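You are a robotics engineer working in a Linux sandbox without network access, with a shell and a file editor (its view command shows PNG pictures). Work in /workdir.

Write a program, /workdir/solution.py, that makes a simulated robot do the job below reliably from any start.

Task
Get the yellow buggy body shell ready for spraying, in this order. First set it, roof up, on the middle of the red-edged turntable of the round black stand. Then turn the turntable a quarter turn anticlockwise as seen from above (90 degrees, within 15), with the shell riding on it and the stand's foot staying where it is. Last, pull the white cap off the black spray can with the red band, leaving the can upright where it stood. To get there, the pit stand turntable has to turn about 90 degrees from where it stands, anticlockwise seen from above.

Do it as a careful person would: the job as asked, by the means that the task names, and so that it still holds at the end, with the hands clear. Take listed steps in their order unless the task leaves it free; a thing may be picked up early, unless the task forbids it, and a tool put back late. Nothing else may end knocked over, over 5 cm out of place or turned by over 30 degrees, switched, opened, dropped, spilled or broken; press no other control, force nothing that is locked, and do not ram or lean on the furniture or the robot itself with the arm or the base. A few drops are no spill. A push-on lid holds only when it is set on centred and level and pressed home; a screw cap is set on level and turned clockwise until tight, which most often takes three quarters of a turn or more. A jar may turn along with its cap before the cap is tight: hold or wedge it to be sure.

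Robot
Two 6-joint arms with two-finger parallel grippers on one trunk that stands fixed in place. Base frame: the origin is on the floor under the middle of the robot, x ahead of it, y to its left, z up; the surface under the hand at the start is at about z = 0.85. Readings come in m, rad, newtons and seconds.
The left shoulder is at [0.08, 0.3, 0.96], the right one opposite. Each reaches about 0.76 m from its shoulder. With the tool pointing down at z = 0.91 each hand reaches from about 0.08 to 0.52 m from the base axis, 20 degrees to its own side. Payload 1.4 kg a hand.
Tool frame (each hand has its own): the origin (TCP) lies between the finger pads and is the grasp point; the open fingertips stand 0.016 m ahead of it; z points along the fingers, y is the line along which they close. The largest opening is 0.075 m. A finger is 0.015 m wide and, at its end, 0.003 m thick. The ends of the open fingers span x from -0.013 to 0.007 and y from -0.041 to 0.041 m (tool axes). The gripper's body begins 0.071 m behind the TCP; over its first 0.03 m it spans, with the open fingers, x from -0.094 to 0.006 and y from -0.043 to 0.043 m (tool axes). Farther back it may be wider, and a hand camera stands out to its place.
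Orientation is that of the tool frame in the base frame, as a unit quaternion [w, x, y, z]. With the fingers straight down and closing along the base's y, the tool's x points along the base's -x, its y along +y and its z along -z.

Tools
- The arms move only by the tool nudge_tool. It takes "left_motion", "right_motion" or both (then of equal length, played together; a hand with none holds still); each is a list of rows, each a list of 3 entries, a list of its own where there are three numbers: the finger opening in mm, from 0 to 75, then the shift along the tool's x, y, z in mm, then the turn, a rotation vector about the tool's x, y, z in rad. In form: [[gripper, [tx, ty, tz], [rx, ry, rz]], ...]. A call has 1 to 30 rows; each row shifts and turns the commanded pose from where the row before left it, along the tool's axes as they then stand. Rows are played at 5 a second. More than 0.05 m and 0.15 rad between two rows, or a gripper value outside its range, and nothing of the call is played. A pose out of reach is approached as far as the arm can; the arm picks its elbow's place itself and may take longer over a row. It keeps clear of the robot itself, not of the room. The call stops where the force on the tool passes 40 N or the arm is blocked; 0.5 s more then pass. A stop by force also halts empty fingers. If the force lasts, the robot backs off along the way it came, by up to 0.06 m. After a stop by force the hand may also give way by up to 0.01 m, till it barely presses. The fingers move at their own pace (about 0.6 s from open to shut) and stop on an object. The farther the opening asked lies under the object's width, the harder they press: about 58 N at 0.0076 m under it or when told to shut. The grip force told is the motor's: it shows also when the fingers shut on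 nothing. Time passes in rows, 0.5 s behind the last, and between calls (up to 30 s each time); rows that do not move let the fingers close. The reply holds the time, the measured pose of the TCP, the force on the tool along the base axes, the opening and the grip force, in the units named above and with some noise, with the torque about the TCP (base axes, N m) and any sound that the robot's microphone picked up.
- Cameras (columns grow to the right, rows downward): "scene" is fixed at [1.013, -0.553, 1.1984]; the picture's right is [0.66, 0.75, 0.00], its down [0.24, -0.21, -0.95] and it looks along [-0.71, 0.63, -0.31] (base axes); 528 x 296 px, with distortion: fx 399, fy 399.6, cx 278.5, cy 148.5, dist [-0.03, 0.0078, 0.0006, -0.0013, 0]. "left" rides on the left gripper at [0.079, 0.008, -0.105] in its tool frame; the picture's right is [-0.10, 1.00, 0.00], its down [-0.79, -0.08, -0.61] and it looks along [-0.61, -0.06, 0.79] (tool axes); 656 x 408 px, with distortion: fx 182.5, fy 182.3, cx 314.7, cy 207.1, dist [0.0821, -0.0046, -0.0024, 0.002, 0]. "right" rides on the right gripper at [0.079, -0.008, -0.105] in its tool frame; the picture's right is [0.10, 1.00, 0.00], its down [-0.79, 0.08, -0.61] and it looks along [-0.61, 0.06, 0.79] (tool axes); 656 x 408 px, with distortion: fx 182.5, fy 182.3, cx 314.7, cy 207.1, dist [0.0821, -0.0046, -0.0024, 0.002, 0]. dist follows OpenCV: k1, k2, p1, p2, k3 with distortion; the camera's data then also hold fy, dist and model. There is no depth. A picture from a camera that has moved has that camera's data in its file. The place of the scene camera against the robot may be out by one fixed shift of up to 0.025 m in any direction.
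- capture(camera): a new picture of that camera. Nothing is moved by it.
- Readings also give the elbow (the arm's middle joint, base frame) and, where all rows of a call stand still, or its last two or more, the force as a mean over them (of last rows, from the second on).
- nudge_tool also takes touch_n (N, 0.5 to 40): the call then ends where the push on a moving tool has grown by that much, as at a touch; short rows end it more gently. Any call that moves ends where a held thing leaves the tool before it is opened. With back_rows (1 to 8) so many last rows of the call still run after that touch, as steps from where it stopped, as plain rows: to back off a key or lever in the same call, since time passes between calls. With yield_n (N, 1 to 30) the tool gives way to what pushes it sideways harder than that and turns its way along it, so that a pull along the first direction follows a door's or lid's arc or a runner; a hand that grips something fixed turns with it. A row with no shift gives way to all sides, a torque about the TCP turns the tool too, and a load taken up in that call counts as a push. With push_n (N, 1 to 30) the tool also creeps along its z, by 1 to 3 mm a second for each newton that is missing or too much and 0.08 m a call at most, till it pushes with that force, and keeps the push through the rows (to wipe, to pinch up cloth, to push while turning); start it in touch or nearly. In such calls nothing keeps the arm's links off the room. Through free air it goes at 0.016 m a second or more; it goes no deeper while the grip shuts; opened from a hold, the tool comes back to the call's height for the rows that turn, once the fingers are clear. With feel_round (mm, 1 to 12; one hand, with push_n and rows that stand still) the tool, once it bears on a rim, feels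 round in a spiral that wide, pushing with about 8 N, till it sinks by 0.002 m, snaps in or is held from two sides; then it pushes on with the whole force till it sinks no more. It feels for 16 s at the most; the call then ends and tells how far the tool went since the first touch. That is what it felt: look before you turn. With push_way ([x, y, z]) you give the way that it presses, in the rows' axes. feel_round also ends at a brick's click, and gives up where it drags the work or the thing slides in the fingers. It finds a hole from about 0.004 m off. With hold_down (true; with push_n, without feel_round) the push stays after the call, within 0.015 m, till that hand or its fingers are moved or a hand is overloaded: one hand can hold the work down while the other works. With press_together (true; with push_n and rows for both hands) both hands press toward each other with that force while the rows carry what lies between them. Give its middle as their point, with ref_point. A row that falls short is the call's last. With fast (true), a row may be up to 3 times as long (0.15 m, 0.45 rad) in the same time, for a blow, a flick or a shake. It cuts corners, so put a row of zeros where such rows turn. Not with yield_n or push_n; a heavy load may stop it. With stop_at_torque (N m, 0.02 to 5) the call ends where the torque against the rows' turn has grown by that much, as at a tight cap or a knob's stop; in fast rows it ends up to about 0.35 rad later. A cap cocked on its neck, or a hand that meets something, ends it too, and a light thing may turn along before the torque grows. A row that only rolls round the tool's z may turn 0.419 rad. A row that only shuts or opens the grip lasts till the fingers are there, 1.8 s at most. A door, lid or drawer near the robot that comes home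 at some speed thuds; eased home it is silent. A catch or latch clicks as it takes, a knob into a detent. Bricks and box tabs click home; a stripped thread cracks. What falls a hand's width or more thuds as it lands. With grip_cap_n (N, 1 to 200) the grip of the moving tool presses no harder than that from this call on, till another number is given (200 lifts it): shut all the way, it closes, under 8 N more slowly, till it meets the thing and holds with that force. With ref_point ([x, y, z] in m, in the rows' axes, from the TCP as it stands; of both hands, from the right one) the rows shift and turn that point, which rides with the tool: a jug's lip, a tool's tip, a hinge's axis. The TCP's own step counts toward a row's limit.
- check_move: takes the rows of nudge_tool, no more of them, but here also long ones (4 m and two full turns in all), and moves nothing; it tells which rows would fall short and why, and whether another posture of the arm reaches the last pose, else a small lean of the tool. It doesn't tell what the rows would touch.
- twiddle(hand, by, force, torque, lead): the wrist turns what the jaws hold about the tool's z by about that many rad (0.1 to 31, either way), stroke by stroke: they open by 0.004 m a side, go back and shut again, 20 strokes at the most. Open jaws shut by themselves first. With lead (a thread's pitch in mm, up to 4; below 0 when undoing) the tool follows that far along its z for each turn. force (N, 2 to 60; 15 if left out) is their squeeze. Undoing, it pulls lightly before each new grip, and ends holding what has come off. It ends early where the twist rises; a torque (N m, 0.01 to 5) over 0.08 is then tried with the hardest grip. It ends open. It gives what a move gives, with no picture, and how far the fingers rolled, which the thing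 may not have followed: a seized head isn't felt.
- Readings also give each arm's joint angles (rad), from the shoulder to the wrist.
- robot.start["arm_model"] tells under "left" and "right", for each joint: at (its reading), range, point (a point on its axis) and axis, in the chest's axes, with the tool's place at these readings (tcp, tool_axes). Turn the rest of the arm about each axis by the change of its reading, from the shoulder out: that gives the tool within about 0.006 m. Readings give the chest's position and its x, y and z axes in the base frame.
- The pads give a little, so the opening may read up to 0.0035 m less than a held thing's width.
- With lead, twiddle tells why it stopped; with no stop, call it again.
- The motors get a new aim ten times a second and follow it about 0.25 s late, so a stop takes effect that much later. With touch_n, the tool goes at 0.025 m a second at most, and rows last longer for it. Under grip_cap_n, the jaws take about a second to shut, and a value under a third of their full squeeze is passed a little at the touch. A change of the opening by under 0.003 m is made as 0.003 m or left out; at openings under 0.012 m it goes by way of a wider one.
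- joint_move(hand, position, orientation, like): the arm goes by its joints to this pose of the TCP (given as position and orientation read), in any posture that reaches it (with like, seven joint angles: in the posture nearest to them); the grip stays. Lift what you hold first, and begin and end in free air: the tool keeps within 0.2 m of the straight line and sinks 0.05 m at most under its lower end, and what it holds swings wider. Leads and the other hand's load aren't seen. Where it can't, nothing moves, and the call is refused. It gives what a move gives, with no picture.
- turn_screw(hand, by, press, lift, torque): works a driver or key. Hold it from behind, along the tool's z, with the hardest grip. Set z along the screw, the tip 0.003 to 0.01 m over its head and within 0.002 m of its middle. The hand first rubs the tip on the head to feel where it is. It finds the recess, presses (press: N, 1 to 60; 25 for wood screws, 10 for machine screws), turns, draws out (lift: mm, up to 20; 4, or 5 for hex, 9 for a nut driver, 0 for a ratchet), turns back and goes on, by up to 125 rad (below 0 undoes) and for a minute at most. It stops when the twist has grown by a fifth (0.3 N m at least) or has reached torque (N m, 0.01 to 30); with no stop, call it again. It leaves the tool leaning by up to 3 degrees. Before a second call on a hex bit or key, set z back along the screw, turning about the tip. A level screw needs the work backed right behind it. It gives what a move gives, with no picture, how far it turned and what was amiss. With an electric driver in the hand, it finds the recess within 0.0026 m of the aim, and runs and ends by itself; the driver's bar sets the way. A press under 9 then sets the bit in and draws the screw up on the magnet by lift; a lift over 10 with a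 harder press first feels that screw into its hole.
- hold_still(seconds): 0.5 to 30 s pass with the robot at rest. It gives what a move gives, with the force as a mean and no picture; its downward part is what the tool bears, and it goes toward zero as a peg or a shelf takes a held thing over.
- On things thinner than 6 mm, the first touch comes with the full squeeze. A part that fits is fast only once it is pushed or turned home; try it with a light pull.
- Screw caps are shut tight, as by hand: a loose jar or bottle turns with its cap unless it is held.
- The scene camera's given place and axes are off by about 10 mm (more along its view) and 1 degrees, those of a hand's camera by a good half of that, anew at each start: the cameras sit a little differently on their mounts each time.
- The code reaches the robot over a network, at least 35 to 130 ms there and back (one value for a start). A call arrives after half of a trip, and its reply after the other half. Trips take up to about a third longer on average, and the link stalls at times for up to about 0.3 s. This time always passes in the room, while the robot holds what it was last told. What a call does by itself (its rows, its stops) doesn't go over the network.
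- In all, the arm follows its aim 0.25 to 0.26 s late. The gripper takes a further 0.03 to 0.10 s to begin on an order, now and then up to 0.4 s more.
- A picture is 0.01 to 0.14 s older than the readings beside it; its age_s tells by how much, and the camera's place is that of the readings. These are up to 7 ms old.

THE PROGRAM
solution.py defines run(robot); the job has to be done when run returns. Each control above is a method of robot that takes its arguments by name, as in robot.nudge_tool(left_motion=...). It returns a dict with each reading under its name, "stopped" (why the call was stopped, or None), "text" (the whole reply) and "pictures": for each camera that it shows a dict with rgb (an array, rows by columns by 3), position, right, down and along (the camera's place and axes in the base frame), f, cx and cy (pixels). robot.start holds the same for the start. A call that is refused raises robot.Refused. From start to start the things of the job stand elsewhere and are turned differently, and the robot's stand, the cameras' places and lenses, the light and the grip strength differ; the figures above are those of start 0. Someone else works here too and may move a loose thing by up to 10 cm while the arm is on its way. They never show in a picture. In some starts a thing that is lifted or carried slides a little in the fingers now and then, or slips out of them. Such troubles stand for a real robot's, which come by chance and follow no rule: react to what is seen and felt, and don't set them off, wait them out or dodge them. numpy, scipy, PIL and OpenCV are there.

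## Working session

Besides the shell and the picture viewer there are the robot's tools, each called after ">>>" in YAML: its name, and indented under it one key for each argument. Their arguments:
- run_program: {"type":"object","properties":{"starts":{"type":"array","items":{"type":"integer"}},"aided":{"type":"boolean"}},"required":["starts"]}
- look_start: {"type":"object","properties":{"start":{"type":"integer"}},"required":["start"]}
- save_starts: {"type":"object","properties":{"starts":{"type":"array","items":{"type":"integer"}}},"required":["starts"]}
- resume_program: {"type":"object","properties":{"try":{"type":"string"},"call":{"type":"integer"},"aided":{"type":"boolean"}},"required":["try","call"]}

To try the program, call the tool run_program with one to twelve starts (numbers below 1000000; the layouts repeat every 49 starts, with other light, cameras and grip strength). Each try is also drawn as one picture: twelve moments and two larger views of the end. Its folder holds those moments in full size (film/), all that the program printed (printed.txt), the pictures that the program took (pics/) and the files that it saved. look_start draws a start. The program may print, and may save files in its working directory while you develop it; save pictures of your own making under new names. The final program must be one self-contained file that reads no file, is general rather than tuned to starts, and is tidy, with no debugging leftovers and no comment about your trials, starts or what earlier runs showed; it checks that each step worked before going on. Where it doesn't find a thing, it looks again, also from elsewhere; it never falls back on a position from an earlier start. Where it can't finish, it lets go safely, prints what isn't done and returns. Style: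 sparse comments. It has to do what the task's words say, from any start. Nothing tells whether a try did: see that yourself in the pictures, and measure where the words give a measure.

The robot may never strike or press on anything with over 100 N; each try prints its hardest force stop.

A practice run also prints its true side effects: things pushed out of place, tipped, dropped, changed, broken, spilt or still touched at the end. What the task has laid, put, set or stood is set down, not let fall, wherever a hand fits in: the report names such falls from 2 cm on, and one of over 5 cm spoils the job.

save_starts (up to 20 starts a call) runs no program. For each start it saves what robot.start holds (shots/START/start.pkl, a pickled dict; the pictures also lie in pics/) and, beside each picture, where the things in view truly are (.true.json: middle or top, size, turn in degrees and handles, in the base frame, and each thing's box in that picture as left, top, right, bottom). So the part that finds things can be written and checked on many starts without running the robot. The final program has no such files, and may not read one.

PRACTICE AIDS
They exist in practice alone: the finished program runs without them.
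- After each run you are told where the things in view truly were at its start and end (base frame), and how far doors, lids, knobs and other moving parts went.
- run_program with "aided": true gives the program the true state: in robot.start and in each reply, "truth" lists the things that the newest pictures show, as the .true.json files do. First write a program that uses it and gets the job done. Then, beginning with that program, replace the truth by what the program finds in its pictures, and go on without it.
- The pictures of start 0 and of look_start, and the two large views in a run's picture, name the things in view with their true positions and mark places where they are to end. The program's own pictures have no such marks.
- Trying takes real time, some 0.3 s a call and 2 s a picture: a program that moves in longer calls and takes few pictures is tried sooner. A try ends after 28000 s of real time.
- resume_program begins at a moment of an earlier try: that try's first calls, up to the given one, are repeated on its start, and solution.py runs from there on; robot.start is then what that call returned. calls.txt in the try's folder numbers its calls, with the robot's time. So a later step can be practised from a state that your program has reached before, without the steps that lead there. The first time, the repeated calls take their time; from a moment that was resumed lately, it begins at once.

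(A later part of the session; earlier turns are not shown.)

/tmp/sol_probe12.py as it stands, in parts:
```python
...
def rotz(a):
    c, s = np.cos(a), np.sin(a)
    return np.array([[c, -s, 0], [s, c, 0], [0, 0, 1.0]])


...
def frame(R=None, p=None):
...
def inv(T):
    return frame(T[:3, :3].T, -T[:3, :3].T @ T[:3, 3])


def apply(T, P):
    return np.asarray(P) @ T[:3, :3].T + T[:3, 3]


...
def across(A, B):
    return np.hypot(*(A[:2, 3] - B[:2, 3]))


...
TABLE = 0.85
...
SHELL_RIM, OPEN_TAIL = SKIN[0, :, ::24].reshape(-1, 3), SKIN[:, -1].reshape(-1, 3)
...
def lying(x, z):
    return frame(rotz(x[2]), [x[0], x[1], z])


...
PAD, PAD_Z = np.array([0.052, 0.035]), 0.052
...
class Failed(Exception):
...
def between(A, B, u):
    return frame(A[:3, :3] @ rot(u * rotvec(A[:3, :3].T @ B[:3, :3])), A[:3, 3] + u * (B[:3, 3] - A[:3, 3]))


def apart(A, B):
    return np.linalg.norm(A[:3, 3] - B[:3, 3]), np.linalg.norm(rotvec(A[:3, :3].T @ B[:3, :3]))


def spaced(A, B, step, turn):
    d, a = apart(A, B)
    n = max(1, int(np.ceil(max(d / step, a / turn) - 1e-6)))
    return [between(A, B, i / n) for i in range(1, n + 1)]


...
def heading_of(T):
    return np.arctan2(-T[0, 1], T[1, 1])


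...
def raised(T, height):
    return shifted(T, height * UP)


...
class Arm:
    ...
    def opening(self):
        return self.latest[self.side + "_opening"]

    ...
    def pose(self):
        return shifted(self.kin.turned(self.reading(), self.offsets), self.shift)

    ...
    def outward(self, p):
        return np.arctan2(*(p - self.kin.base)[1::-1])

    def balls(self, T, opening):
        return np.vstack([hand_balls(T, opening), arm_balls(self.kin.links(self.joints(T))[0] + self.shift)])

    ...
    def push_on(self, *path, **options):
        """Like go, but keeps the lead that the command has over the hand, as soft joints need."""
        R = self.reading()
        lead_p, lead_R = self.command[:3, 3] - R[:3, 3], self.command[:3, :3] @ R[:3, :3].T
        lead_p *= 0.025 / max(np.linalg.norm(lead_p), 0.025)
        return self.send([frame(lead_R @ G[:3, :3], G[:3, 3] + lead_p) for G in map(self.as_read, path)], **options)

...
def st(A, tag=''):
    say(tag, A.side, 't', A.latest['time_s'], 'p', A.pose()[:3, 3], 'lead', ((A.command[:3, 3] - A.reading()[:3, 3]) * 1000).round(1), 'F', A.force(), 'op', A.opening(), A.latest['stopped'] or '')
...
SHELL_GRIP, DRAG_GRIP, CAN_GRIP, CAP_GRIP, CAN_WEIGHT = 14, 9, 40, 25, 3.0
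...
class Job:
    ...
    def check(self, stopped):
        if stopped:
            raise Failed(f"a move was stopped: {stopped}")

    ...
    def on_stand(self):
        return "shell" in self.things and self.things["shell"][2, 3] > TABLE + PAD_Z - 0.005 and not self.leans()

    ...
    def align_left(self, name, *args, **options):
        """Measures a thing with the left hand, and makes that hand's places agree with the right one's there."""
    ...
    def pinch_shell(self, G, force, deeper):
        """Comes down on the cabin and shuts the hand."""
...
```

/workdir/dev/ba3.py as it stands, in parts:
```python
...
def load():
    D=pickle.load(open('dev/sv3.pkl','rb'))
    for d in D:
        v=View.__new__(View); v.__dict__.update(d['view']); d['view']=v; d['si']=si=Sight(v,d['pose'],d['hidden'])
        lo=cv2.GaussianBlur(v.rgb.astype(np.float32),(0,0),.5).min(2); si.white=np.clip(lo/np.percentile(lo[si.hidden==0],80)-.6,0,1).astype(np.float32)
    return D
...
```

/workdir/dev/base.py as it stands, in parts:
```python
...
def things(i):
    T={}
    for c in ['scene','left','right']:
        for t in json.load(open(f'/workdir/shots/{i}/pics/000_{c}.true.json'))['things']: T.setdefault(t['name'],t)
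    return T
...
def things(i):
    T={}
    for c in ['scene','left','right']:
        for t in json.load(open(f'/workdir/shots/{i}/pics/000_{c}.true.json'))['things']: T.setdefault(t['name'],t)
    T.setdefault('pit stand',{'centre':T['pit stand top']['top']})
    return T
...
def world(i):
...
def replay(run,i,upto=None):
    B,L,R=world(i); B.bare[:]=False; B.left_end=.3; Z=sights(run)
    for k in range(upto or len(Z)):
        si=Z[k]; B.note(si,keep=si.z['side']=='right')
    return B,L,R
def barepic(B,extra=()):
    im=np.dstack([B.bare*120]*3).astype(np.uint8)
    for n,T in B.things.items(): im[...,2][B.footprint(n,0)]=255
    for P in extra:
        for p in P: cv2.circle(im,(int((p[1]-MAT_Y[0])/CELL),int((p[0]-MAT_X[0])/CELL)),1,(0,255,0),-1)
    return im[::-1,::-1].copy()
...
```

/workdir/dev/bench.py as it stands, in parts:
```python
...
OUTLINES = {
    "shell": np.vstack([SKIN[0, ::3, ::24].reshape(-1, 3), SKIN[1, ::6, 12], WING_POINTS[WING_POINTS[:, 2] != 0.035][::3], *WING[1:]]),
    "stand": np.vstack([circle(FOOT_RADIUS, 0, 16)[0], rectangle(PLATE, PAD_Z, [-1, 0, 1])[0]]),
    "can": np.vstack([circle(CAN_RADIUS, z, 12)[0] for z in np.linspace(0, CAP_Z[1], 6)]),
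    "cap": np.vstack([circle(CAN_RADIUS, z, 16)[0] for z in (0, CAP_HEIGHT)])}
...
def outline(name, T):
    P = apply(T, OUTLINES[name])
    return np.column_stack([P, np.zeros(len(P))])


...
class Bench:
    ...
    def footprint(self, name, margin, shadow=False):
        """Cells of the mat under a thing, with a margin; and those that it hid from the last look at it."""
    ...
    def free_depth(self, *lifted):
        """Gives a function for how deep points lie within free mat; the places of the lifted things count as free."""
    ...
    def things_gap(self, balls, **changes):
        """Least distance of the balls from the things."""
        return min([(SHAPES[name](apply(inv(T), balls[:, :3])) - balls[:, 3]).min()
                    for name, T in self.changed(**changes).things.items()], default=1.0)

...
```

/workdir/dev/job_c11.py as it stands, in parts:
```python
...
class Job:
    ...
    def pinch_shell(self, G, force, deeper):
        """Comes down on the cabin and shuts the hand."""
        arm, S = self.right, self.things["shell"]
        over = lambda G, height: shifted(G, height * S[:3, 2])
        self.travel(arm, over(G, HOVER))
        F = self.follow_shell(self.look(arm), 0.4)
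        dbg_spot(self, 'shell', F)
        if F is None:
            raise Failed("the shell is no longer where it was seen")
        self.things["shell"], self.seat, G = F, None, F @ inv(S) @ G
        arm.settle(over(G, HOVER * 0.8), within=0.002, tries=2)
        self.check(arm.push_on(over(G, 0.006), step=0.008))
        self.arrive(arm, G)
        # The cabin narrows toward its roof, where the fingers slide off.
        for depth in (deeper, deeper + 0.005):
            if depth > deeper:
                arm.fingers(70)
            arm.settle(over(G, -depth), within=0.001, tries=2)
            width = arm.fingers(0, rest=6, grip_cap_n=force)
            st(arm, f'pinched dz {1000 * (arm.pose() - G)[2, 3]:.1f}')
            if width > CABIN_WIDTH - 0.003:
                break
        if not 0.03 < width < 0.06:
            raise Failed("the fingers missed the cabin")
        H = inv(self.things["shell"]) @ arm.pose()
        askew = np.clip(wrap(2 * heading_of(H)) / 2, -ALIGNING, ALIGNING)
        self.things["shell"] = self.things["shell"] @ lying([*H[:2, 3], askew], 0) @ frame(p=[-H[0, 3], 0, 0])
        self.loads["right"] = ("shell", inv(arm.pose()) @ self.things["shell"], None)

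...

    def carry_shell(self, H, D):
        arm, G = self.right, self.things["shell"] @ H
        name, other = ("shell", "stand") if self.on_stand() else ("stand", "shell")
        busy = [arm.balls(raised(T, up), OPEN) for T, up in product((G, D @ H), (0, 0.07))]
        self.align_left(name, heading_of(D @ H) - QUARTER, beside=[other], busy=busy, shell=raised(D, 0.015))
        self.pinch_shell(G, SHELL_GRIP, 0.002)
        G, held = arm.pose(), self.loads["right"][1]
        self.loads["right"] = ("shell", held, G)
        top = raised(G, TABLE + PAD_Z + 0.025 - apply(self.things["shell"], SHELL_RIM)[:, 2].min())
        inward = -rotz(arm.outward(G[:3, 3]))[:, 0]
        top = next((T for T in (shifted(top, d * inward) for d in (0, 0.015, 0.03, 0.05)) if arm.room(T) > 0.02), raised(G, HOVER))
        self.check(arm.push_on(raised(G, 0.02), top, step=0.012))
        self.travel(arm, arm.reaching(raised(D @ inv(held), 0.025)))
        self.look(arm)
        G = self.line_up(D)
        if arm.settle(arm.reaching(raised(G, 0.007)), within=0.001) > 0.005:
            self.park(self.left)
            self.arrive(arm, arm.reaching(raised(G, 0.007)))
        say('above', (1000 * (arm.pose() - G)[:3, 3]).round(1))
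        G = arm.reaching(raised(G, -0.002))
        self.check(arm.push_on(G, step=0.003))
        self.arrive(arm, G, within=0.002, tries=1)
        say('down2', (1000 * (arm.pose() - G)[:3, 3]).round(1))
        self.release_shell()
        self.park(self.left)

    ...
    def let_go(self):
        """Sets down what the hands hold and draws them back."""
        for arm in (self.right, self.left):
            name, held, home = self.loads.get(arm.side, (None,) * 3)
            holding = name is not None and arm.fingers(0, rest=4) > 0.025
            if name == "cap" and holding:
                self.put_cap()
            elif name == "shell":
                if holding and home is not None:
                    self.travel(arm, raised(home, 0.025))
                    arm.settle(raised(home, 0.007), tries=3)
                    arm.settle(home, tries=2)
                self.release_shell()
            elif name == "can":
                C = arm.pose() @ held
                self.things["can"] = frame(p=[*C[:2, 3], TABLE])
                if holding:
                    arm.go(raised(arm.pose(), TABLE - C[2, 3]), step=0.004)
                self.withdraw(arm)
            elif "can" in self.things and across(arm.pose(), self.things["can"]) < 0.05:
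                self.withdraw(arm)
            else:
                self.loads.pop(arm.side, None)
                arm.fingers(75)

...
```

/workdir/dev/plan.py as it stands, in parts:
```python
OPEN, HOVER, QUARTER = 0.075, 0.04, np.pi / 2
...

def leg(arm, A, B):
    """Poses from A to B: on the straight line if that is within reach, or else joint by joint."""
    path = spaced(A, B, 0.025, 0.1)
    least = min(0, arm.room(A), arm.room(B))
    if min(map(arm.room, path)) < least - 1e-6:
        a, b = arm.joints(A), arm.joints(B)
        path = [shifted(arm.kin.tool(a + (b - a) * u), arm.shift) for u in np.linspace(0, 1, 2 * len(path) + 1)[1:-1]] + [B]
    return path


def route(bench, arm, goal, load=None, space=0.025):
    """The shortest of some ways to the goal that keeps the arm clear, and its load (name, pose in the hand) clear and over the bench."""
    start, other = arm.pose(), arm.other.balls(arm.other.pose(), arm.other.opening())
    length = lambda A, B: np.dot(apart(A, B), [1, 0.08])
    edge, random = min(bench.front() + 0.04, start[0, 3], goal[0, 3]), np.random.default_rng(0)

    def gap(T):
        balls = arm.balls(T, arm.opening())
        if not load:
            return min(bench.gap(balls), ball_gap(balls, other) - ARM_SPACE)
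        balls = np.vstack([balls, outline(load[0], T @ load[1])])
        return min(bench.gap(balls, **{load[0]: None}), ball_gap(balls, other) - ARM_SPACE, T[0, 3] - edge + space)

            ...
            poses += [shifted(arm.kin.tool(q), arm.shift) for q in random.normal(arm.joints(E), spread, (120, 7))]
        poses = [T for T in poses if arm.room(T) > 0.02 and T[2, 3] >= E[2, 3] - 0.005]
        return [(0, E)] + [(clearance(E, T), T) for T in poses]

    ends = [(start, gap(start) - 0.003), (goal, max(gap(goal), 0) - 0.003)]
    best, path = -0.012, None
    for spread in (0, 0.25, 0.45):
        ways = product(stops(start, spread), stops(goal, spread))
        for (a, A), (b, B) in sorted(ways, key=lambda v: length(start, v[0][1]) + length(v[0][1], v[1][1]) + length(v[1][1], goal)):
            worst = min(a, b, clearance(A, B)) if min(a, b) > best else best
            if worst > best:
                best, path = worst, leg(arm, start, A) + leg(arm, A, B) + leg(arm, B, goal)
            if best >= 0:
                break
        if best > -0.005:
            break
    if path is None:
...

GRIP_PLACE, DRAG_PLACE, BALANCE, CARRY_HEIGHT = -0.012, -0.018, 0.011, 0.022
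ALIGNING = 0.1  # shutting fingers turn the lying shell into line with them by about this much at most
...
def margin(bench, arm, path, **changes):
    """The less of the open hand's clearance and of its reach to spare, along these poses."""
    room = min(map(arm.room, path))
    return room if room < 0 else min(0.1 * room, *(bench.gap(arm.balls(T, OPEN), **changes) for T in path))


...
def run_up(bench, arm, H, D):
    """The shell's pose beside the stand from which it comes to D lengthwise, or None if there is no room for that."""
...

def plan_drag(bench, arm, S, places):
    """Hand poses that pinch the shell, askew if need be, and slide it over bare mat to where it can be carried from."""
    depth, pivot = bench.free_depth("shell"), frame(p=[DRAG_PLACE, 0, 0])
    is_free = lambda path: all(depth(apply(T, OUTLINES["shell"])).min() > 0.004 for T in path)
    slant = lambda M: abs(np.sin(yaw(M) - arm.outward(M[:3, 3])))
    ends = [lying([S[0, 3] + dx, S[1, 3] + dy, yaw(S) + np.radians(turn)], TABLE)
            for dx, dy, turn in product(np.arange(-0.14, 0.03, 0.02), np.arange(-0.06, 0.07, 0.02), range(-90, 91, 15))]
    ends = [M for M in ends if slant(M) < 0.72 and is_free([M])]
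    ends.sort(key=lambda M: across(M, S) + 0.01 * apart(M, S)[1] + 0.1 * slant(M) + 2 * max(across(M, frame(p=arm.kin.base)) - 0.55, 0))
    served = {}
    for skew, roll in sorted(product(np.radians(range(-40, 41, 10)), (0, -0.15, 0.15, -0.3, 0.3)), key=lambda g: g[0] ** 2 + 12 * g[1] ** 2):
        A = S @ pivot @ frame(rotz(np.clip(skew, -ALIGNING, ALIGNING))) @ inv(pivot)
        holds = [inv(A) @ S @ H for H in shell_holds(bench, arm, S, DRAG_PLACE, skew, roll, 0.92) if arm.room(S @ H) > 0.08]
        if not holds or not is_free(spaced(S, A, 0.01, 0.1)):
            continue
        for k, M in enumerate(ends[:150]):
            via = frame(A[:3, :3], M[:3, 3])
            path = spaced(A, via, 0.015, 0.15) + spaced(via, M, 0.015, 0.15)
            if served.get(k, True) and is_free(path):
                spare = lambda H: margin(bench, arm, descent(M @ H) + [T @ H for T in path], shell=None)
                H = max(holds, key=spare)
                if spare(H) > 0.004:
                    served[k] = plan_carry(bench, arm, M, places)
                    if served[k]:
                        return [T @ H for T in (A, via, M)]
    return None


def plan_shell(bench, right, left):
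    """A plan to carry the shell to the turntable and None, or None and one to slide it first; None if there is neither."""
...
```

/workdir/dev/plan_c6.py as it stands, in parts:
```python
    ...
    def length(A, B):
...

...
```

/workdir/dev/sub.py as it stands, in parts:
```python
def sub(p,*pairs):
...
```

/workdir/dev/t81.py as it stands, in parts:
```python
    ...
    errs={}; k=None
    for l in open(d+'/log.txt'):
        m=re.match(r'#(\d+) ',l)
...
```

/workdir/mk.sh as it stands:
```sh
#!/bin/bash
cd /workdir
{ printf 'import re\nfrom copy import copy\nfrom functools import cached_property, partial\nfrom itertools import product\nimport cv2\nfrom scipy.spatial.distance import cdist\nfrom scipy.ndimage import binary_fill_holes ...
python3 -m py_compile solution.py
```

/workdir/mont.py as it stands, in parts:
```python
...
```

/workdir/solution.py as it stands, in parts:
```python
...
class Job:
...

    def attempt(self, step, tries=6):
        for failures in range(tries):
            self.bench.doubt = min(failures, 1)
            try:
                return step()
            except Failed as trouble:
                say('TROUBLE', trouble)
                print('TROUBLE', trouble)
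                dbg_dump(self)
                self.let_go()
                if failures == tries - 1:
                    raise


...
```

>>> run_program:
  starts: [235,137]
  aided: true

```text
start 235: the program ran to its end; ended at 528 s after 288 calls; force stops 0; side effects: shell broken; picture: runs/058_start235/film.png
truly, at the start (base frame, m): buggy body shell middle [0.411, -0.358, 0.872], turned -158.0 degrees; pit stand top top [0.52, -0.05, 0.902], turned -90.0 degrees; pit stand turntable middle [0.52, -0.05, 0.897], turned to -0.0 degrees (shut 0.0, open 360.0); red spray paint can middle [0.379, 0.168, 0.939], turned -100.0 degrees; lid middle [0.379, 0.168, 1.023], turned -100.0 degrees; kitchen scale middle [0.74, 0.24, 0.859], turned -90.0 degrees; pliers middle [0.638, 0.008, 0.858], turned -84.0 degrees; pit stand middle [0.52, -0.05, 0.871], turned -90.0 degrees; ribbed front wheel middle [0.69, -0.5, 0.877], turned 0.0 degrees; front suspension arm middle [0.688, -0.463, 0.875], turned to -0.1 degrees (shut -2.0, open 11.0); tie rod middle [0.705, -0.468, 0.877], slid to -0.0 (shut -0.007, open 0.007); front suspension arm middle [0.686, -0.386, 0.875], turned to -0.1 degrees (shut -2.0, open 11.0); steering rack middle [0.702, -0.424, 0.87], slid to -0.0 (shut -0.007, open 0.007); steering bellcrank middle [0.715, -0.434, 0.872], turned to -0.0 degrees (shut -25.0, open 25.0); steering bellcrank middle [0.714, -0.414, 0.872], turned to -0.0 degrees (shut -25.0, open 25.0); ribbed front wheel middle [0.688, -0.352, 0.877], turned -3.0 degrees
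truly, at the end (base frame, m): buggy body shell middle [0.412, -0.383, 0.872], turned -159.0 degrees; pit stand top top [0.52, -0.05, 0.902], turned -90.0 degrees; pit stand turntable middle [0.52, -0.05, 0.897], turned to -0.0 degrees (shut 0.0, open 360.0); red spray paint can middle [0.379, 0.168, 0.939], turned -100.0 degrees; lid middle [0.379, 0.168, 1.023], turned -100.0 degrees; front suspension arm middle [0.686, -0.386, 0.875], turned to -0.1 degrees (shut -2.0, open 11.0); ribbed front wheel middle [0.688, -0.352, 0.877], turned -3.0 degrees; front suspension arm middle [0.688, -0.463, 0.875], turned to -0.1 degrees (shut -2.0, open 11.0); ribbed front wheel middle [0.69, -0.5, 0.877], turned 0.0 degrees; tie rod middle [0.702, -0.381, 0.877], slid to -0.0 (shut -0.007, open 0.007); steering rack middle [0.702, -0.424, 0.87], slid to -0.0 (shut -0.007, open 0.007); tie rod middle [0.705, -0.468, 0.877], slid to -0.0 (shut -0.007, open 0.007); steering bellcrank middle [0.714, -0.414, 0.872], turned to -0.0 degrees (shut -25.0, open 25.0); steering bellcrank middle [0.715, -0.434, 0.872], turned to -0.0 degrees (shut -25.0, open 25.0); drag link middle [0.728, -0.442, 0.879], slid to -0.0 (shut -0.006, open 0.006); servo horn middle [0.739, -0.435, 0.873], turned to -0.0 degrees (shut -30.0, open 30.0)
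truly, parts that move: pit stand turntable turns from 0 (shut) to 360 (open) degrees: -0 at the start, -0 to -0 on the way, -0 at the end; front suspension arm turns from -2 (shut) to 11 (open) degrees: -0.1 at the start, -0.1 to -0.1 on the way, -0.1 at the end; tie rod slides from -7 (shut) to 7 (open) mm: -0 at the start, -0 to -0 on the way, -0 at the end; front suspension arm turns from -2 (shut) to 11 (open) degrees: -0.1 at the start, -0.1 to -0.1 on the way, -0.1 at the end; steering rack slides from -7 (shut) to 7 (open) mm: -0 at the start, -0 to -0 on the way, -0 at the end; steering bellcrank turns from -25 (shut) to 25 (open) degrees: -0 at the start, -0 to -0 on the way, -0 at the end; steering bellcrank turns from -25 (shut) to 25 (open) degrees: -0 at the start, -0 to -0 on the way, -0 at the end; drag link slides from -6 (shut) to 6 (open) mm: -0 at the start, -0 to -0 on the way, -0 at the end
20 dz-2 F16.2 43.2 . . -1.2 -1.0 . . . t9 | dz-3 F16.3 43.2 -1.4 . -1.0 -1.0 . . -0.5 t12 | dz-4 F16.6 39.3 -0.3 . . . . . . t1 | dz-4 F15.6 38.5 -0.8 -15.0 DROP
26 dz-3 F25.3 42.8 . . -0.3 . . -2.0 . t7 | dz-1 F21.5 41.0 . . -15.5 DROP | dz-3 F28.9 39.0 -0.3 . -27.5 DROP | dz-4 F25.0 36.7 . -0.5 -0.2 -0.3 . -2.9 -1.0 t1
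40 dz-2 F31.2 41.0 -1.0 . . . . . -0.5 t4 | dz-3 F33.9 38.0 -0.5 -30.2 DROP | dz-3 F33.9 36.2 -1.2 -2.5 -2.8 . -29.7 DROP | dz-3 F33.5 34.8 2.9 -6.7 . -31.0 DROP

start 137: the program ran to its end; ended at 525 s after 288 calls; force stops 0; side effects: none; picture: runs/058_start137/film.png
truly, at the start (base frame, m): buggy body shell middle [0.411, -0.358, 0.872], turned -158.0 degrees; pit stand top top [0.52, -0.05, 0.902], turned -90.0 degrees; pit stand turntable middle [0.52, -0.05, 0.897], turned to -0.0 degrees (shut 0.0, open 360.0); red spray paint can middle [0.379, 0.168, 0.939], turned -100.0 degrees; lid middle [0.379, 0.168, 1.023], turned -100.0 degrees; kitchen scale middle [0.74, 0.24, 0.859], turned -90.0 degrees; pliers middle [0.638, 0.008, 0.858], turned -84.0 degrees; pit stand middle [0.52, -0.05, 0.871], turned -90.0 degrees; ribbed front wheel middle [0.69, -0.5, 0.877], turned 0.0 degrees; front suspension arm middle [0.688, -0.463, 0.875], turned to -0.1 degrees (shut -2.0, open 11.0); tie rod middle [0.705, -0.468, 0.877], slid to -0.0 (shut -0.007, open 0.007); front suspension arm middle [0.686, -0.386, 0.875], turned to -0.1 degrees (shut -2.0, open 11.0); steering rack middle [0.702, -0.424, 0.87], slid to -0.0 (shut -0.007, open 0.007); steering bellcrank middle [0.715, -0.434, 0.872], turned to -0.0 degrees (shut -25.0, open 25.0); steering bellcrank middle [0.714, -0.414, 0.872], turned to -0.0 degrees (shut -25.0, open 25.0); ribbed front wheel middle [0.688, -0.352, 0.877], turned -3.0 degrees
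truly, at the end (base frame, m): buggy body shell middle [0.411, -0.352, 0.872], turned -159.0 degrees; pit stand top top [0.52, -0.05, 0.902], turned -90.0 degrees; pit stand turntable middle [0.52, -0.05, 0.897], turned to -0.0 degrees (shut 0.0, open 360.0); red spray paint can middle [0.379, 0.168, 0.939], turned -100.0 degrees; lid middle [0.379, 0.168, 1.023], turned -100.0 degrees; front suspension arm middle [0.686, -0.386, 0.875], turned to -0.1 degrees (shut -2.0, open 11.0); ribbed front wheel middle [0.688, -0.352, 0.877], turned -3.0 degrees; wheel nut middle [0.688, -0.343, 0.878], turned -3.0 degrees; front suspension arm middle [0.688, -0.463, 0.875], turned to -0.1 degrees (shut -2.0, open 11.0); tie rod middle [0.702, -0.381, 0.877], slid to -0.0 (shut -0.007, open 0.007); steering rack middle [0.702, -0.424, 0.87], slid to -0.0 (shut -0.007, open 0.007); steering knuckle middle [0.69, -0.49, 0.877], turned to -0.0 degrees (shut -25.0, open 25.0); ribbed front wheel middle [0.69, -0.5, 0.877], turned 0.0 degrees; steering bellcrank middle [0.714, -0.414, 0.872], turned to -0.0 degrees (shut -25.0, open 25.0); tie rod middle [0.705, -0.468, 0.877], slid to -0.0 (shut -0.007, open 0.007); steering bellcrank middle [0.715, -0.434, 0.872], turned to -0.0 degrees (shut -25.0, open 25.0)
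truly, parts that move: pit stand turntable turns from 0 (shut) to 360 (open) degrees: -0 at the start, -0 to -0 on the way, -0 at the end; front suspension arm turns from -2 (shut) to 11 (open) degrees: -0.1 at the start, -0.1 to -0.1 on the way, -0.1 at the end; tie rod slides from -7 (shut) to 7 (open) mm: -0 at the start, -0 to -0 on the way, -0 at the end; front suspension arm turns from -2 (shut) to 11 (open) degrees: -0.1 at the start, -0.1 to -0.1 on the way, -0.1 at the end; steering rack slides from -7 (shut) to 7 (open) mm: -0 at the start, -0 to -0 on the way, -0 at the end; steering bellcrank turns from -25 (shut) to 25 (open) degrees: -0 at the start, -0 to -0 on the way, -0 at the end; steering bellcrank turns from -25 (shut) to 25 (open) degrees: -0 at the start, -0 to -0 on the way, -0 at the end; kitchen scale tare button slides from 0 (shut) to 2 (open) mm: -0 at the start, -0 to -0 on the way, -0 at the end
20 dz-2 F15.4 44.0 -0.7 . . . . . . t1 | dz-1 F16.3 42.5 . -0.3 . -0.4 . . . t2 | dz-3 F16.1 38.1 . . . . . . . t0 | dz-2 F16.5 39.2 -0.7 . . -0.4 . . . t1
26 dz-1 F23.8 42.9 . . . . . . . t1 | dz-2 F21.6 41.1 -0.8 . . . . . . t1 | dz-3 F23.7 37.4 . . . . -0.4 . . t1 | dz-4 F22.8 37.4 . . -0.4 . . . . t0
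40 dz-1 F29.8 41.1 . . . . . . -0.8 t1 | dz-3 F29.3 37.7 -0.7 . . . . . . t1 | dz-2 F32.0 37.0 -0.4 . . . . . . t1 | dz-2 F35.9 38.1 0.4 . . -0.8 -1.1 . . t1
```

```bash
cd /workdir; cat dev/base.py; cat dev/t120.py; grep -n "CELL\b\|MAT_X\|MAT_Y" dev/weave.py | head
```

```text
import re,sys,pickle,json,glob,os,time
import numpy as np, cv2
from copy import copy
from functools import partial, cached_property
from itertools import product
from scipy.spatial.distance import cdist
from scipy.ndimage import gaussian_filter1d, binary_fill_holes
from scipy.spatial import cKDTree
sys.path.insert(0,'/workdir')
from mont import mont
for _f in ["kin","cam","weave","edges","hand","body","things","arm","bench","plan"]: exec(open(f'/workdir/dev/{_f}.py').read())
np.set_printoptions(precision=4,suppress=True,linewidth=200)
def start(i): return pickle.load(open(f'/workdir/shots/{i}/start.pkl','rb'))
def things(i):
    T={}
    for c in ['scene','left','right']:
        for t in json.load(open(f'/workdir/shots/{i}/pics/000_{c}.true.json'))['things']: T.setdefault(t['name'],t)
    return T
def loadpic(f):
    d=json.load(open(f[:-4]+'.json')); d['rgb']=cv2.imread(f)[...,::-1].copy(); return d
def top(v,c,half=0.15,res=0.0005,z=0.85,pose=None):
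    g=np.arange(-half,half,res); Y,X=np.meshgrid(c[1]-g,c[0]-g)
    return sample(v.rgb,v.project(np.dstack([X,Y,0*X+z]),pose))[...,::-1].copy()
def pose_of(r, side):
    w, x, y, z = r[side + "_orientation"]
    return frame(Rotation.from_quat([x, y, z, w]).as_matrix(), r[side + "_position"])
def nominal(side):
    s=1 if side=='left' else -1
    return frame(Rotation.from_matrix(np.array([[-0.098*s,-0.7872,-0.6088],[0.9952,-0.0775*s,-0.0605*s],[0,-0.6118,0.791]])).as_matrix(),[0.079,0.008*s,-0.105])
def things(i):
    T={}
    for c in ['scene','left','right']:
        for t in json.load(open(f'/workdir/shots/{i}/pics/000_{c}.true.json'))['things']: T.setdefault(t['name'],t)
    T.setdefault('pit stand',{'centre':T['pit stand top']['top']})
    return T
def overlay(v,sets,size=(520,400),pad=24,gamma=0.7,focus=None):
    q=np.vstack(sets) if focus is None else focus; q=q[v.inside(q,-30)]; c=(q.max(0)+q.min(0))/2; s=min(np.array(size)/(np.ptp(q,axis=0)+pad)); h=np.array(size)/2
    im=cv2.warpAffine((255*(v.rgb[...,::-1]/255.)**gamma).astype(np.uint8),np.array([[s,0,h[0]-s*c[0]],[0,s,h[1]-s*c[1]]]),size,flags=cv2.INTER_CUBIC)
    for k,px in enumerate(sets):
        for u in (px-c)*s+h: cv2.circle(im,tuple(int(round(a)) for a in u),1,[(0,255,0),(255,255,0),(255,0,255),(0,255,255),(255,0,0)][k%5],-1)
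    return im[::-1,::-1].copy()
class Fake:
    def __init__(s,i): s.start=start(i)
def world(i):
    r=Fake(i); latest=dict(r.start); L=Arm(r,'left',latest); R=Arm(r,'right',latest); L.other,R.other=R,L
    for A in (L,R): A.offsets=np.zeros(7); A.shift=np.zeros(3); A.clues=[]
    t=things(i); B=Bench(); st=t['pit stand']['centre']
    B.things['stand']=lying([*st[:2],0],TABLE); B.things['can']=lying([*t['red spray paint can']['centre'][:2],0],TABLE)
    B.things['shell']=lying([*t['buggy body shell']['centre'][:2],np.radians(t['buggy body shell']['yaw']-90)],TABLE); B.left_end=st[1]+.39
    X,Y=CELLS[...,0]-st[0],CELLS[...,1]-st[1]
    rect=lambda x0,x1,y0,y1:(X>x0)&(X<x1)&(Y>y0)&(Y<y1)
    B.bare=rect(-.175,.3,-.65,.39)&~rect(.135,1,-.5,-.27)&~rect(.09,.16,-.04,.15)&~rect(.13,1,.17,1)&~rect(.18,1,-.14,-.085)
    for n in B.things: B.eyes[n]=B.things[n][:3,3]+[-.18,0,.2]; B.bare&=~B.footprint(n,.006,True)
    for A in (L,R): A.latest[A.side+'_position']=[.33,A.kin.base[1],1.11]
    return B,L,R
def sights(run):
    d=glob.glob(f'/workdir/runs/{run}*')[0]; Z=pickle.load(open(d+'/sights.pkl','rb'))
    fs=[f for f in sorted(glob.glob(d+'/pics/*.png')) if 'scene' not in f and not os.path.basename(f).startswith('000')]
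    class L:
        def __len__(s): return len(Z)
        def __getitem__(s,k):
            z=Z[k]; v=View(loadpic(fs[k])); si=Sight(v,z['pose'],cv2.dilate(paint(v,hand_parts(z['opening']),z['mount']),np.ones((7,7))),z['levelled']); si.z=z; return si
    return L()
def whole(si,sets=(),gamma=0.75):
    im=(255*(si.view.rgb[...,::-1]/255.)**gamma).astype(np.uint8).copy()
    for k,px in enumerate(sets):
        for u in px: cv2.circle(im,tuple(int(round(a)) for a in u),1,[(0,255,0),(255,255,0),(255,0,255),(0,255,255),(255,0,0)][k%5],-1)
    return im[::-1,::-1].copy()
def true_pose(si,name):
    t=si.z['truth']
    if name=='shell': t=t['buggy body shell']; return lying([*t['centre'][:2],np.radians(t['yaw']-90)],t['centre'][2]-.022)
    if name=='can': t=t['red spray paint can']; return lying([*t['centre'][:2],0],t['centre'][2]-.089)
    t=t['pit stand turntable']; return lying([*t['centre'][:2],np.radians(t['now'])],TABLE)
def replay(run,i,upto=None):
    B,L,R=world(i); B.bare[:]=False; B.left_end=.3; Z=sights(run)
    for k in range(upto or len(Z)):
        si=Z[k]; B.note(si,keep=si.z['side']=='right')
    return B,L,R
def barepic(B,extra=()):
    im=np.dstack([B.bare*120]*3).astype(np.uint8)
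    for n,T in B.things.items(): im[...,2][B.footprint(n,0)]=255
    for P in extra:
        for p in P: cv2.circle(im,(int((p[1]-MAT_Y[0])/CELL),int((p[0]-MAT_X[0])/CELL)),1,(0,255,0),-1)
    return im[::-1,::-1].copy()
def restore(run,tag):
    d=glob.glob(f'/workdir/runs/{run}*')[0]; z=pickle.load(open(f'{d}/dump_{tag}.pkl','rb')); B,L,R=world(int(d.split('start')[1])%49)
    B.__dict__.update(z['bench']); L.latest.update(z['latest'])
    for A in (L,R): A.__dict__.update(z[A.side])
    return B,L,R,z
def load_item(o):
    run,k,f,z=o; v=View(loadpic(f)); si=Sight(v,z['pose'],cv2.dilate(paint(v,hand_parts(z['opening']),z['mount']),np.ones((7,7))),z['levelled']); si.z=z; return si
exec(open('dev/base.py').read())
for i in range(int(sys.argv[1]),49,2):
    B,L,R=world(i); p=plan_shell(B,R,L)
    if p is None: continue
    if p[1]:
        B.things['shell']=p[1][-1]@inv(p[1][0])@B.things['shell']; p=plan_shell(B,R,L)
    H,D=p[0]; P=B.things['stand']; S=B.things['shell']; w=run_up(B,R,H,raised(D,CARRY_HEIGHT)); w=[] if w is None else [w]
    print(i,'NONE' if not w else (round(np.degrees(heading_of(w[0]@H)))),end='; ',flush=True)
2:CELL = 0.002
10:    smooth = lambda a, s: cv2.GaussianBlur(a.astype(np.float32), (0, 0), s / CELL)
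24:MAT_X, MAT_Y = np.arange(0.2, 0.9, CELL), np.arange(-0.75, 0.65, CELL)
25:CELLS = grid(MAT_X, MAT_Y)
30:    return (P[..., 1::-1] - [MAT_Y[0], MAT_X[0]]) / CELL
36:    g = np.arange(-half, half, CELL)
43:    n = max(1, round(lag / CELL / 3))
51:    return np.concatenate(rows), trust.sum() * (3 * CELL) ** 2
```

```bash
cd /workdir; export OMP_NUM_THREADS=1; cat > dev/t130.py <<'EOF'
exec(open('dev/base.py').read())
out=[]
for d in sorted(glob.glob('runs/042_start*')):
    log=open(d+'/log.txt').read(); i=int(d.split('start')[1])%49
    head=log[:log.index('\nplan ')]; k=int(re.findall(r'#(\d+) ',head)[-1])+1
    B,L,R=replay(os.path.basename(d),i,k)
    for n in ('shell','stand'):
        m=re.findall(r'spot '+n+r' \[([^\]]*)\] (\S+)',head)[-1]; p=np.array(m[0].split(),float); B.things[n]=lying([p[0],p[1],np.radians(float(m[1]))],TABLE)
    out.append((i,B.bare,B.things,B.left_end))
pickle.dump(out,open('dev/bare042.pkl','wb'))
ims=[]
for i,bare,th,le in out:
    B,L,R=world(i); B.bare,B.things=bare,th
    im=barepic(B)[60:330,200:640].copy(); cv2.putText(im,str(i),(5,20),0,.7,(255,255,255),2); ims.append(im)
cv2.imwrite('v/a.png',np.vstack([np.hstack(ims[k:k+3]) for k in range(0,12,3)]))
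EOF
python3 dev/t130.py
```

```text
(no output)
```

View /workdir/v/a.png

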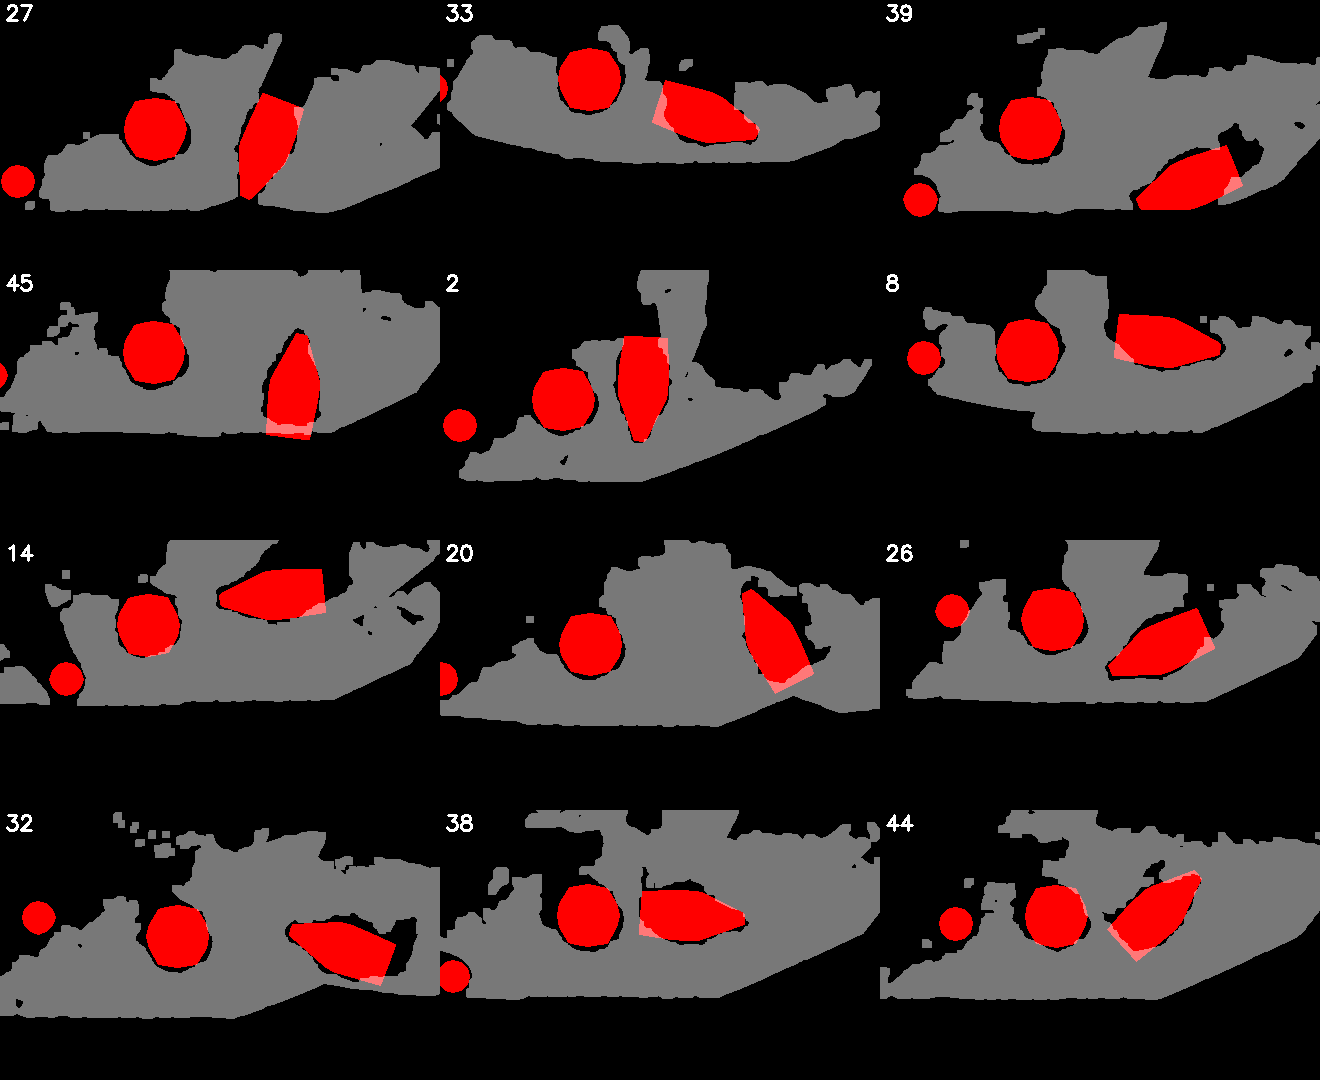

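```bash
cd /workdir; export OMP_NUM_THREADS=1; cp dev/job.py dev/job_c12.py; cp dev/plan.py dev/plan_c12.py; cat dev/sub.py; python3 - <<'EOF'
import sys; sys.path.insert(0,'dev')
from sub import sub
sub('dev/plan.py',
("GRIP_PLACE, DRAG_PLACE, BALANCE, CARRY_HEIGHT = -0.012, -0.018, 0.011, 0.022", "GRIP_PLACE, DRAG_PLACE, BALANCE, CARRY_HEIGHT, SKIM_HEIGHT = -0.012, -0.018, 0.011, 0.022, 0.017"),
('''def leg(arm, A, B):''','''def length(*path):
    return sum(np.dot(apart(A, B), [1, 0.08]) for A, B in zip(path, path[1:]))


def leg(arm, A, B):'''),
('''    length = lambda A, B: np.dot(apart(A, B), [1, 0.08])
''',''),
("length(start, v[0][1]) + length(v[0][1], v[1][1]) + length(v[1][1], goal)", "length(start, v[0][1], v[1][1], goal)"),
('''def plan_drag(bench''','''def low_way(bench, arm, H, B):
    """The shell's poses on a way toward B just over the mat, as far as the mat is bare."""
    S, depth, front = raised(bench.things["shell"], SKIM_HEIGHT), bench.free_depth("shell"), bench.front()
    B = raised(B, S[2, 3] - B[2, 3])

    def is_free(T):
        P = outline("shell", T)
        bare = (depth(P[P[:, 0] > front + 0.05, :3]) > 0).all() and T[0, 3] >= min(front + 0.06, S[0, 3], B[0, 3])
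        return bare and bench.things_gap(P, shell=None) > 0.01 and margin(bench, arm, [T @ H], shell=None) > 0.005

    ways, steps = [], np.arange(-0.09, 0.091, 0.03)
    for step, u in product(product(steps, steps, [0]), (0, 0.25, 0.5)):
        ways.append([S, *(frame(between(S, B, v)[:3, :3], between(S, B, 0.5)[:3, 3] + step) for v in (u, 1 - u)), B])
    best = (length(S, B), [])
    for way in sorted(ways, key=lambda way: length(*way)):
        if 0.2 * length(*way) < best[0]:
            path = list(takewhile(is_free, (T for pair in zip(way, way[1:]) for T in spaced(*pair, 0.015, 0.12))))
            best = min(best, (0.2 * length(S, *path) + length(([S] + path)[-1], B), path), key=lambda t: t[0])
    return best[1]


def plan_drag(bench'''))
EOF
sed -i 's/from itertools import product/from itertools import product, takewhile/' mk.sh dev/base.py; grep -n "itertools" dev/dry*.py
cat > dev/t131.py <<'EOF'
exec(open('dev/base.py').read())
ims=[]
for i,bare,th,le in pickle.load(open('dev/bare042.pkl','rb')):
    B,L,R=world(i); B.bare,B.things=bare,th; p=plan_shell(B,R,L)
    if p is None: print(i,'noplan'); continue
    if p[1]:
        B.bare|=B.footprint('shell',.016,True); B.things['shell']=p[1][-1]@inv(p[1][0])@B.things['shell']; p=plan_shell(B,R,L)
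    H,D=p[0]; S=B.things['shell']; w=run_up(B,R,H,raised(D,CARRY_HEIGHT)); t=time.time(); low=low_way(B,R,H,w); E=([S]+low)[-1]
    print(i,'direct',round(length(S,raised(w,-.074)),3),'low',round(length(S,*low),3),'rest',round(across(E,w),3),round(np.degrees(apart(E,w)[1])),'t',round(time.time()-t,1))
    im=barepic(B,[apply(T,OUTLINES['shell']) for T in low[::5]+[E]])[60:330,200:640].copy(); cv2.putText(im,str(i),(5,20),0,.7,(255,255,255),2); ims.append(im)
while len(ims)<12: ims.append(ims[0]*0)
cv2.imwrite('v/a.png',np.vstack([np.hstack(ims[k:k+3]) for k in range(0,12,3)]))
EOF
python3 dev/t131.py
```

```text
def sub(p,*pairs):
    s=open(p).read()
    for a,b in pairs:
        assert s.count(a)==1,(p,a,s.count(a)); s=s.replace(a,b)
    open(p,'w').write(s)
27 direct 0.182 low 0.191 rest 0.0 0 t 0.1
33 direct 0.07 low 0.079 rest 0.0 0 t 0.1
39 direct 0.345 low 0.354 rest 0.0 0 t 0.1
45 direct 0.227 low 0.238 rest 0.0 0 t 0.1
2 direct 0.172 low 0.206 rest 0.0 0 t 0.1
8 direct 0.163 low 0.171 rest 0.0 0 t 0.1
14 direct 0.181 low 0.189 rest 0.0 0 t 0.1
20 direct 0.262 low 0.27 rest 0.0 0 t 0.1
26 direct 0.235 low 0.245 rest 0.0 0 t 0.1
32 direct 0.159 low 0.167 rest 0.0 0 t 0.1
38 direct 0.135 low 0.146 rest 0.0 0 t 0.1
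44 direct 0.248 low 0.259 rest 0.0 0 t 0.1
```

```bash
cd /workdir; export OMP_NUM_THREADS=1; python3 - <<'EOF'
import sys; sys.path.insert(0,'dev')
from sub import sub
s=open('dev/job.py').read()
a=s.index("    def carry_shell(self, H, D):"); b=s.index("        inward = -rotz(arm.outward(G[:3, 3]))[:, 0]\n        top = next(")
s=s[:a]+'''    def skim_shell(self, path):
        """Carries the held shell through these poses just over the mat."""
        arm, width = self.right, self.right.opening()
        held = self.loads["right"][1]
        self.check(arm.push_on(raised(arm.pose(), SKIM_HEIGHT), *(T @ inv(held) for T in path), turn=0.12))
        self.loads["right"] = ("shell", held, raised(path[-1], -SKIM_HEIGHT) @ inv(held))
        st(arm, f'skimmed {1000 * (arm.pose() @ held)[2, 3] - 850:.1f}')
        if arm.opening() < width - 0.002:
            raise Failed("the shell slides in the fingers")

    def carry_shell(self, H, D):
        arm, G = self.right, self.things["shell"] @ H
        name, other = ("shell", "stand") if self.on_stand() else ("stand", "shell")
        # A shell that slips from high up, or while half over the turntable, may fall on its roof: it stays low and then comes lengthwise.
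        over = raised(D, CARRY_HEIGHT)
        beside = run_up(self.bench, arm, H, over) if self.things["shell"][2, 3] == TABLE else None
        low = [] if beside is None else low_way(self.bench, arm, H, beside)
        passes = [G, raised(G, 0.07), D @ H, raised(D @ H, 0.07), (over if beside is None else beside) @ H] + [T @ H for T in low[::5]]
        busy = [arm.balls(T, OPEN) for T in passes]
        self.align_left(name, heading_of(D @ H) - QUARTER, beside=[other], busy=busy, shell=raised(D, 0.015))
        self.pinch_shell(G, SHELL_GRIP, 0.002)
        if low:
            self.skim_shell(low)
        G, held = arm.pose(), self.loads["right"][1]
        top = raised(G, TABLE + PAD_Z + CARRY_HEIGHT - apply(G @ held, SHELL_RIM)[:, 2].min())
'''+s[b:]
open('dev/job.py','w').write(s)
sub('dev/job.py',
('''self.loads["right"] = ("shell", inv(arm.pose()) @ self.things["shell"], None)''','''self.loads["right"] = ("shell", inv(arm.pose()) @ self.things["shell"], arm.pose())'''),
("                if holding and home is not None:\n","                if holding:\n"),
("def attempt(self, step, tries=6)","def attempt(self, step, tries=10)"))
EOF
sed -n '/def skim_shell/,/def line_up/p' dev/job.py; cat dev/probe13.py; cat dev/dry.sh; cat dev/lg.sh
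```

```text
    def skim_shell(self, path):
        """Carries the held shell through these poses just over the mat."""
        arm, width = self.right, self.right.opening()
        held = self.loads["right"][1]
        self.check(arm.push_on(raised(arm.pose(), SKIM_HEIGHT), *(T @ inv(held) for T in path), turn=0.12))
        self.loads["right"] = ("shell", held, raised(path[-1], -SKIM_HEIGHT) @ inv(held))
        st(arm, f'skimmed {1000 * (arm.pose() @ held)[2, 3] - 850:.1f}')
        if arm.opening() < width - 0.002:
            raise Failed("the shell slides in the fingers")

    def carry_shell(self, H, D):
        arm, G = self.right, self.things["shell"] @ H
        name, other = ("shell", "stand") if self.on_stand() else ("stand", "shell")
        # A shell that slips from high up, or while half over the turntable, may fall on its roof: it stays low and then comes lengthwise.
        over = raised(D, CARRY_HEIGHT)
        beside = run_up(self.bench, arm, H, over) if self.things["shell"][2, 3] == TABLE else None
        low = [] if beside is None else low_way(self.bench, arm, H, beside)
        passes = [G, raised(G, 0.07), D @ H, raised(D @ H, 0.07), (over if beside is None else beside) @ H] + [T @ H for T in low[::5]]
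        busy = [arm.balls(T, OPEN) for T in passes]
        self.align_left(name, heading_of(D @ H) - QUARTER, beside=[other], busy=busy, shell=raised(D, 0.015))
        self.pinch_shell(G, SHELL_GRIP, 0.002)
        if low:
            self.skim_shell(low)
        G, held = arm.pose(), self.loads["right"][1]
        top = raised(G, TABLE + PAD_Z + CARRY_HEIGHT - apply(G @ held, SHELL_RIM)[:, 2].min())
        inward = -rotz(arm.outward(G[:3, 3]))[:, 0]
        top = next((T for T in (shifted(top, d * inward) for d in (0, 0.015, 0.03, 0.05)) if arm.room(T) > 0.02), raised(G, HOVER))
        self.check(arm.push_on(raised(G, 0.02), top, step=0.012))
        self.travel(arm, arm.reaching((over if beside is None else beside) @ inv(held)))
        dbg_drop(self, arm.pose(), arm.reaching(over @ inv(held)))
        self.check(arm.push_on(arm.reaching(over @ inv(held))))
        self.look(arm)
        G = self.line_up(D)
        if arm.settle(arm.reaching(raised(G, 0.007)), within=0.001) > 0.005:
            self.park(self.left)
            self.arrive(arm, arm.reaching(raised(G, 0.007)))
        say('above', (1000 * (arm.pose() - G)[:3, 3]).round(1))
        G = arm.reaching(raised(G, -0.002))
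        self.check(arm.push_on(G, step=0.003))
        self.arrive(arm, G, within=0.002, tries=1)
        say('down2', (1000 * (arm.pose() - G)[:3, 3]).round(1))
        self.release_shell()
        self.park(self.left)

    def line_up(self, D):
_send2 = Arm.send
def _watched(self, commands, *a, **k):
    A, q, op = self.reading(), np.array(self.latest[self.side + '_joint angles']), self.opening()
    r = _send2(self, commands, *a, **k)
    if self.side == 'right' and 0.035 < op < 0.055 and self.grip == 0 and len(commands):
        B = self.reading()
        say('CARRY', self.latest['time_s'], 'moved', (1000 * (B - A)[:3, 3]).round(), 'head', np.degrees([heading_of(A), heading_of(B)]).round(), 'tilt', np.degrees([tilt_of(A), tilt_of(B)]).round(), 'op', op, self.opening(), 'q', q.round(2), np.round(self.latest['right_joint angles'], 2), (r or '')[:18])
    return r
Arm.send = _watched
def run(robot):
    job = Job(robot)
    try:
        job.attempt(job.survey); job.attempt(job.set_shell, 6)
    except Failed as e: print('FAILED', e)
#!/bin/bash
cd /workdir; export OMP_NUM_THREADS=1
python3 dev/dry.py $1 $2 $(seq 0 2 48) > /tmp/dry_a.txt 2>&1 & python3 dev/dry.py $1 $2 $(seq 1 2 47) > /tmp/dry_b.txt 2>&1; wait
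cat /tmp/dry_a.txt /tmp/dry_b.txt | sort -n | sed 's/np.float64//g' > /tmp/dry_$1_$2.txt; grep -E "FAILED|room|gap|TROUBLE|Error|line" /tmp/dry_$1_$2.txt | cut -c1-330; echo "$(grep -c ' ok ' /tmp/dry_$1_$2.txt) ok"
#!/bin/bash
# short view of logs
for d in /workdir/runs/$1*; do echo "== $(basename $d)"; grep -E "${2:-TROUBLE|watch|^plan|OFFSET|REST|SHIFT|dragged|^pull|Trace|Error}" $d/log.txt | cut -c1-${3:-170}; done
```

```bash
cd /workdir; ./mk.sh job probe13; sed -i 's/job.attempt(job.set_shell, 6)/job.attempt(job.set_shell)/' dev/probe13.py; ./mk.sh job probe13
```

```text
(no output)
```

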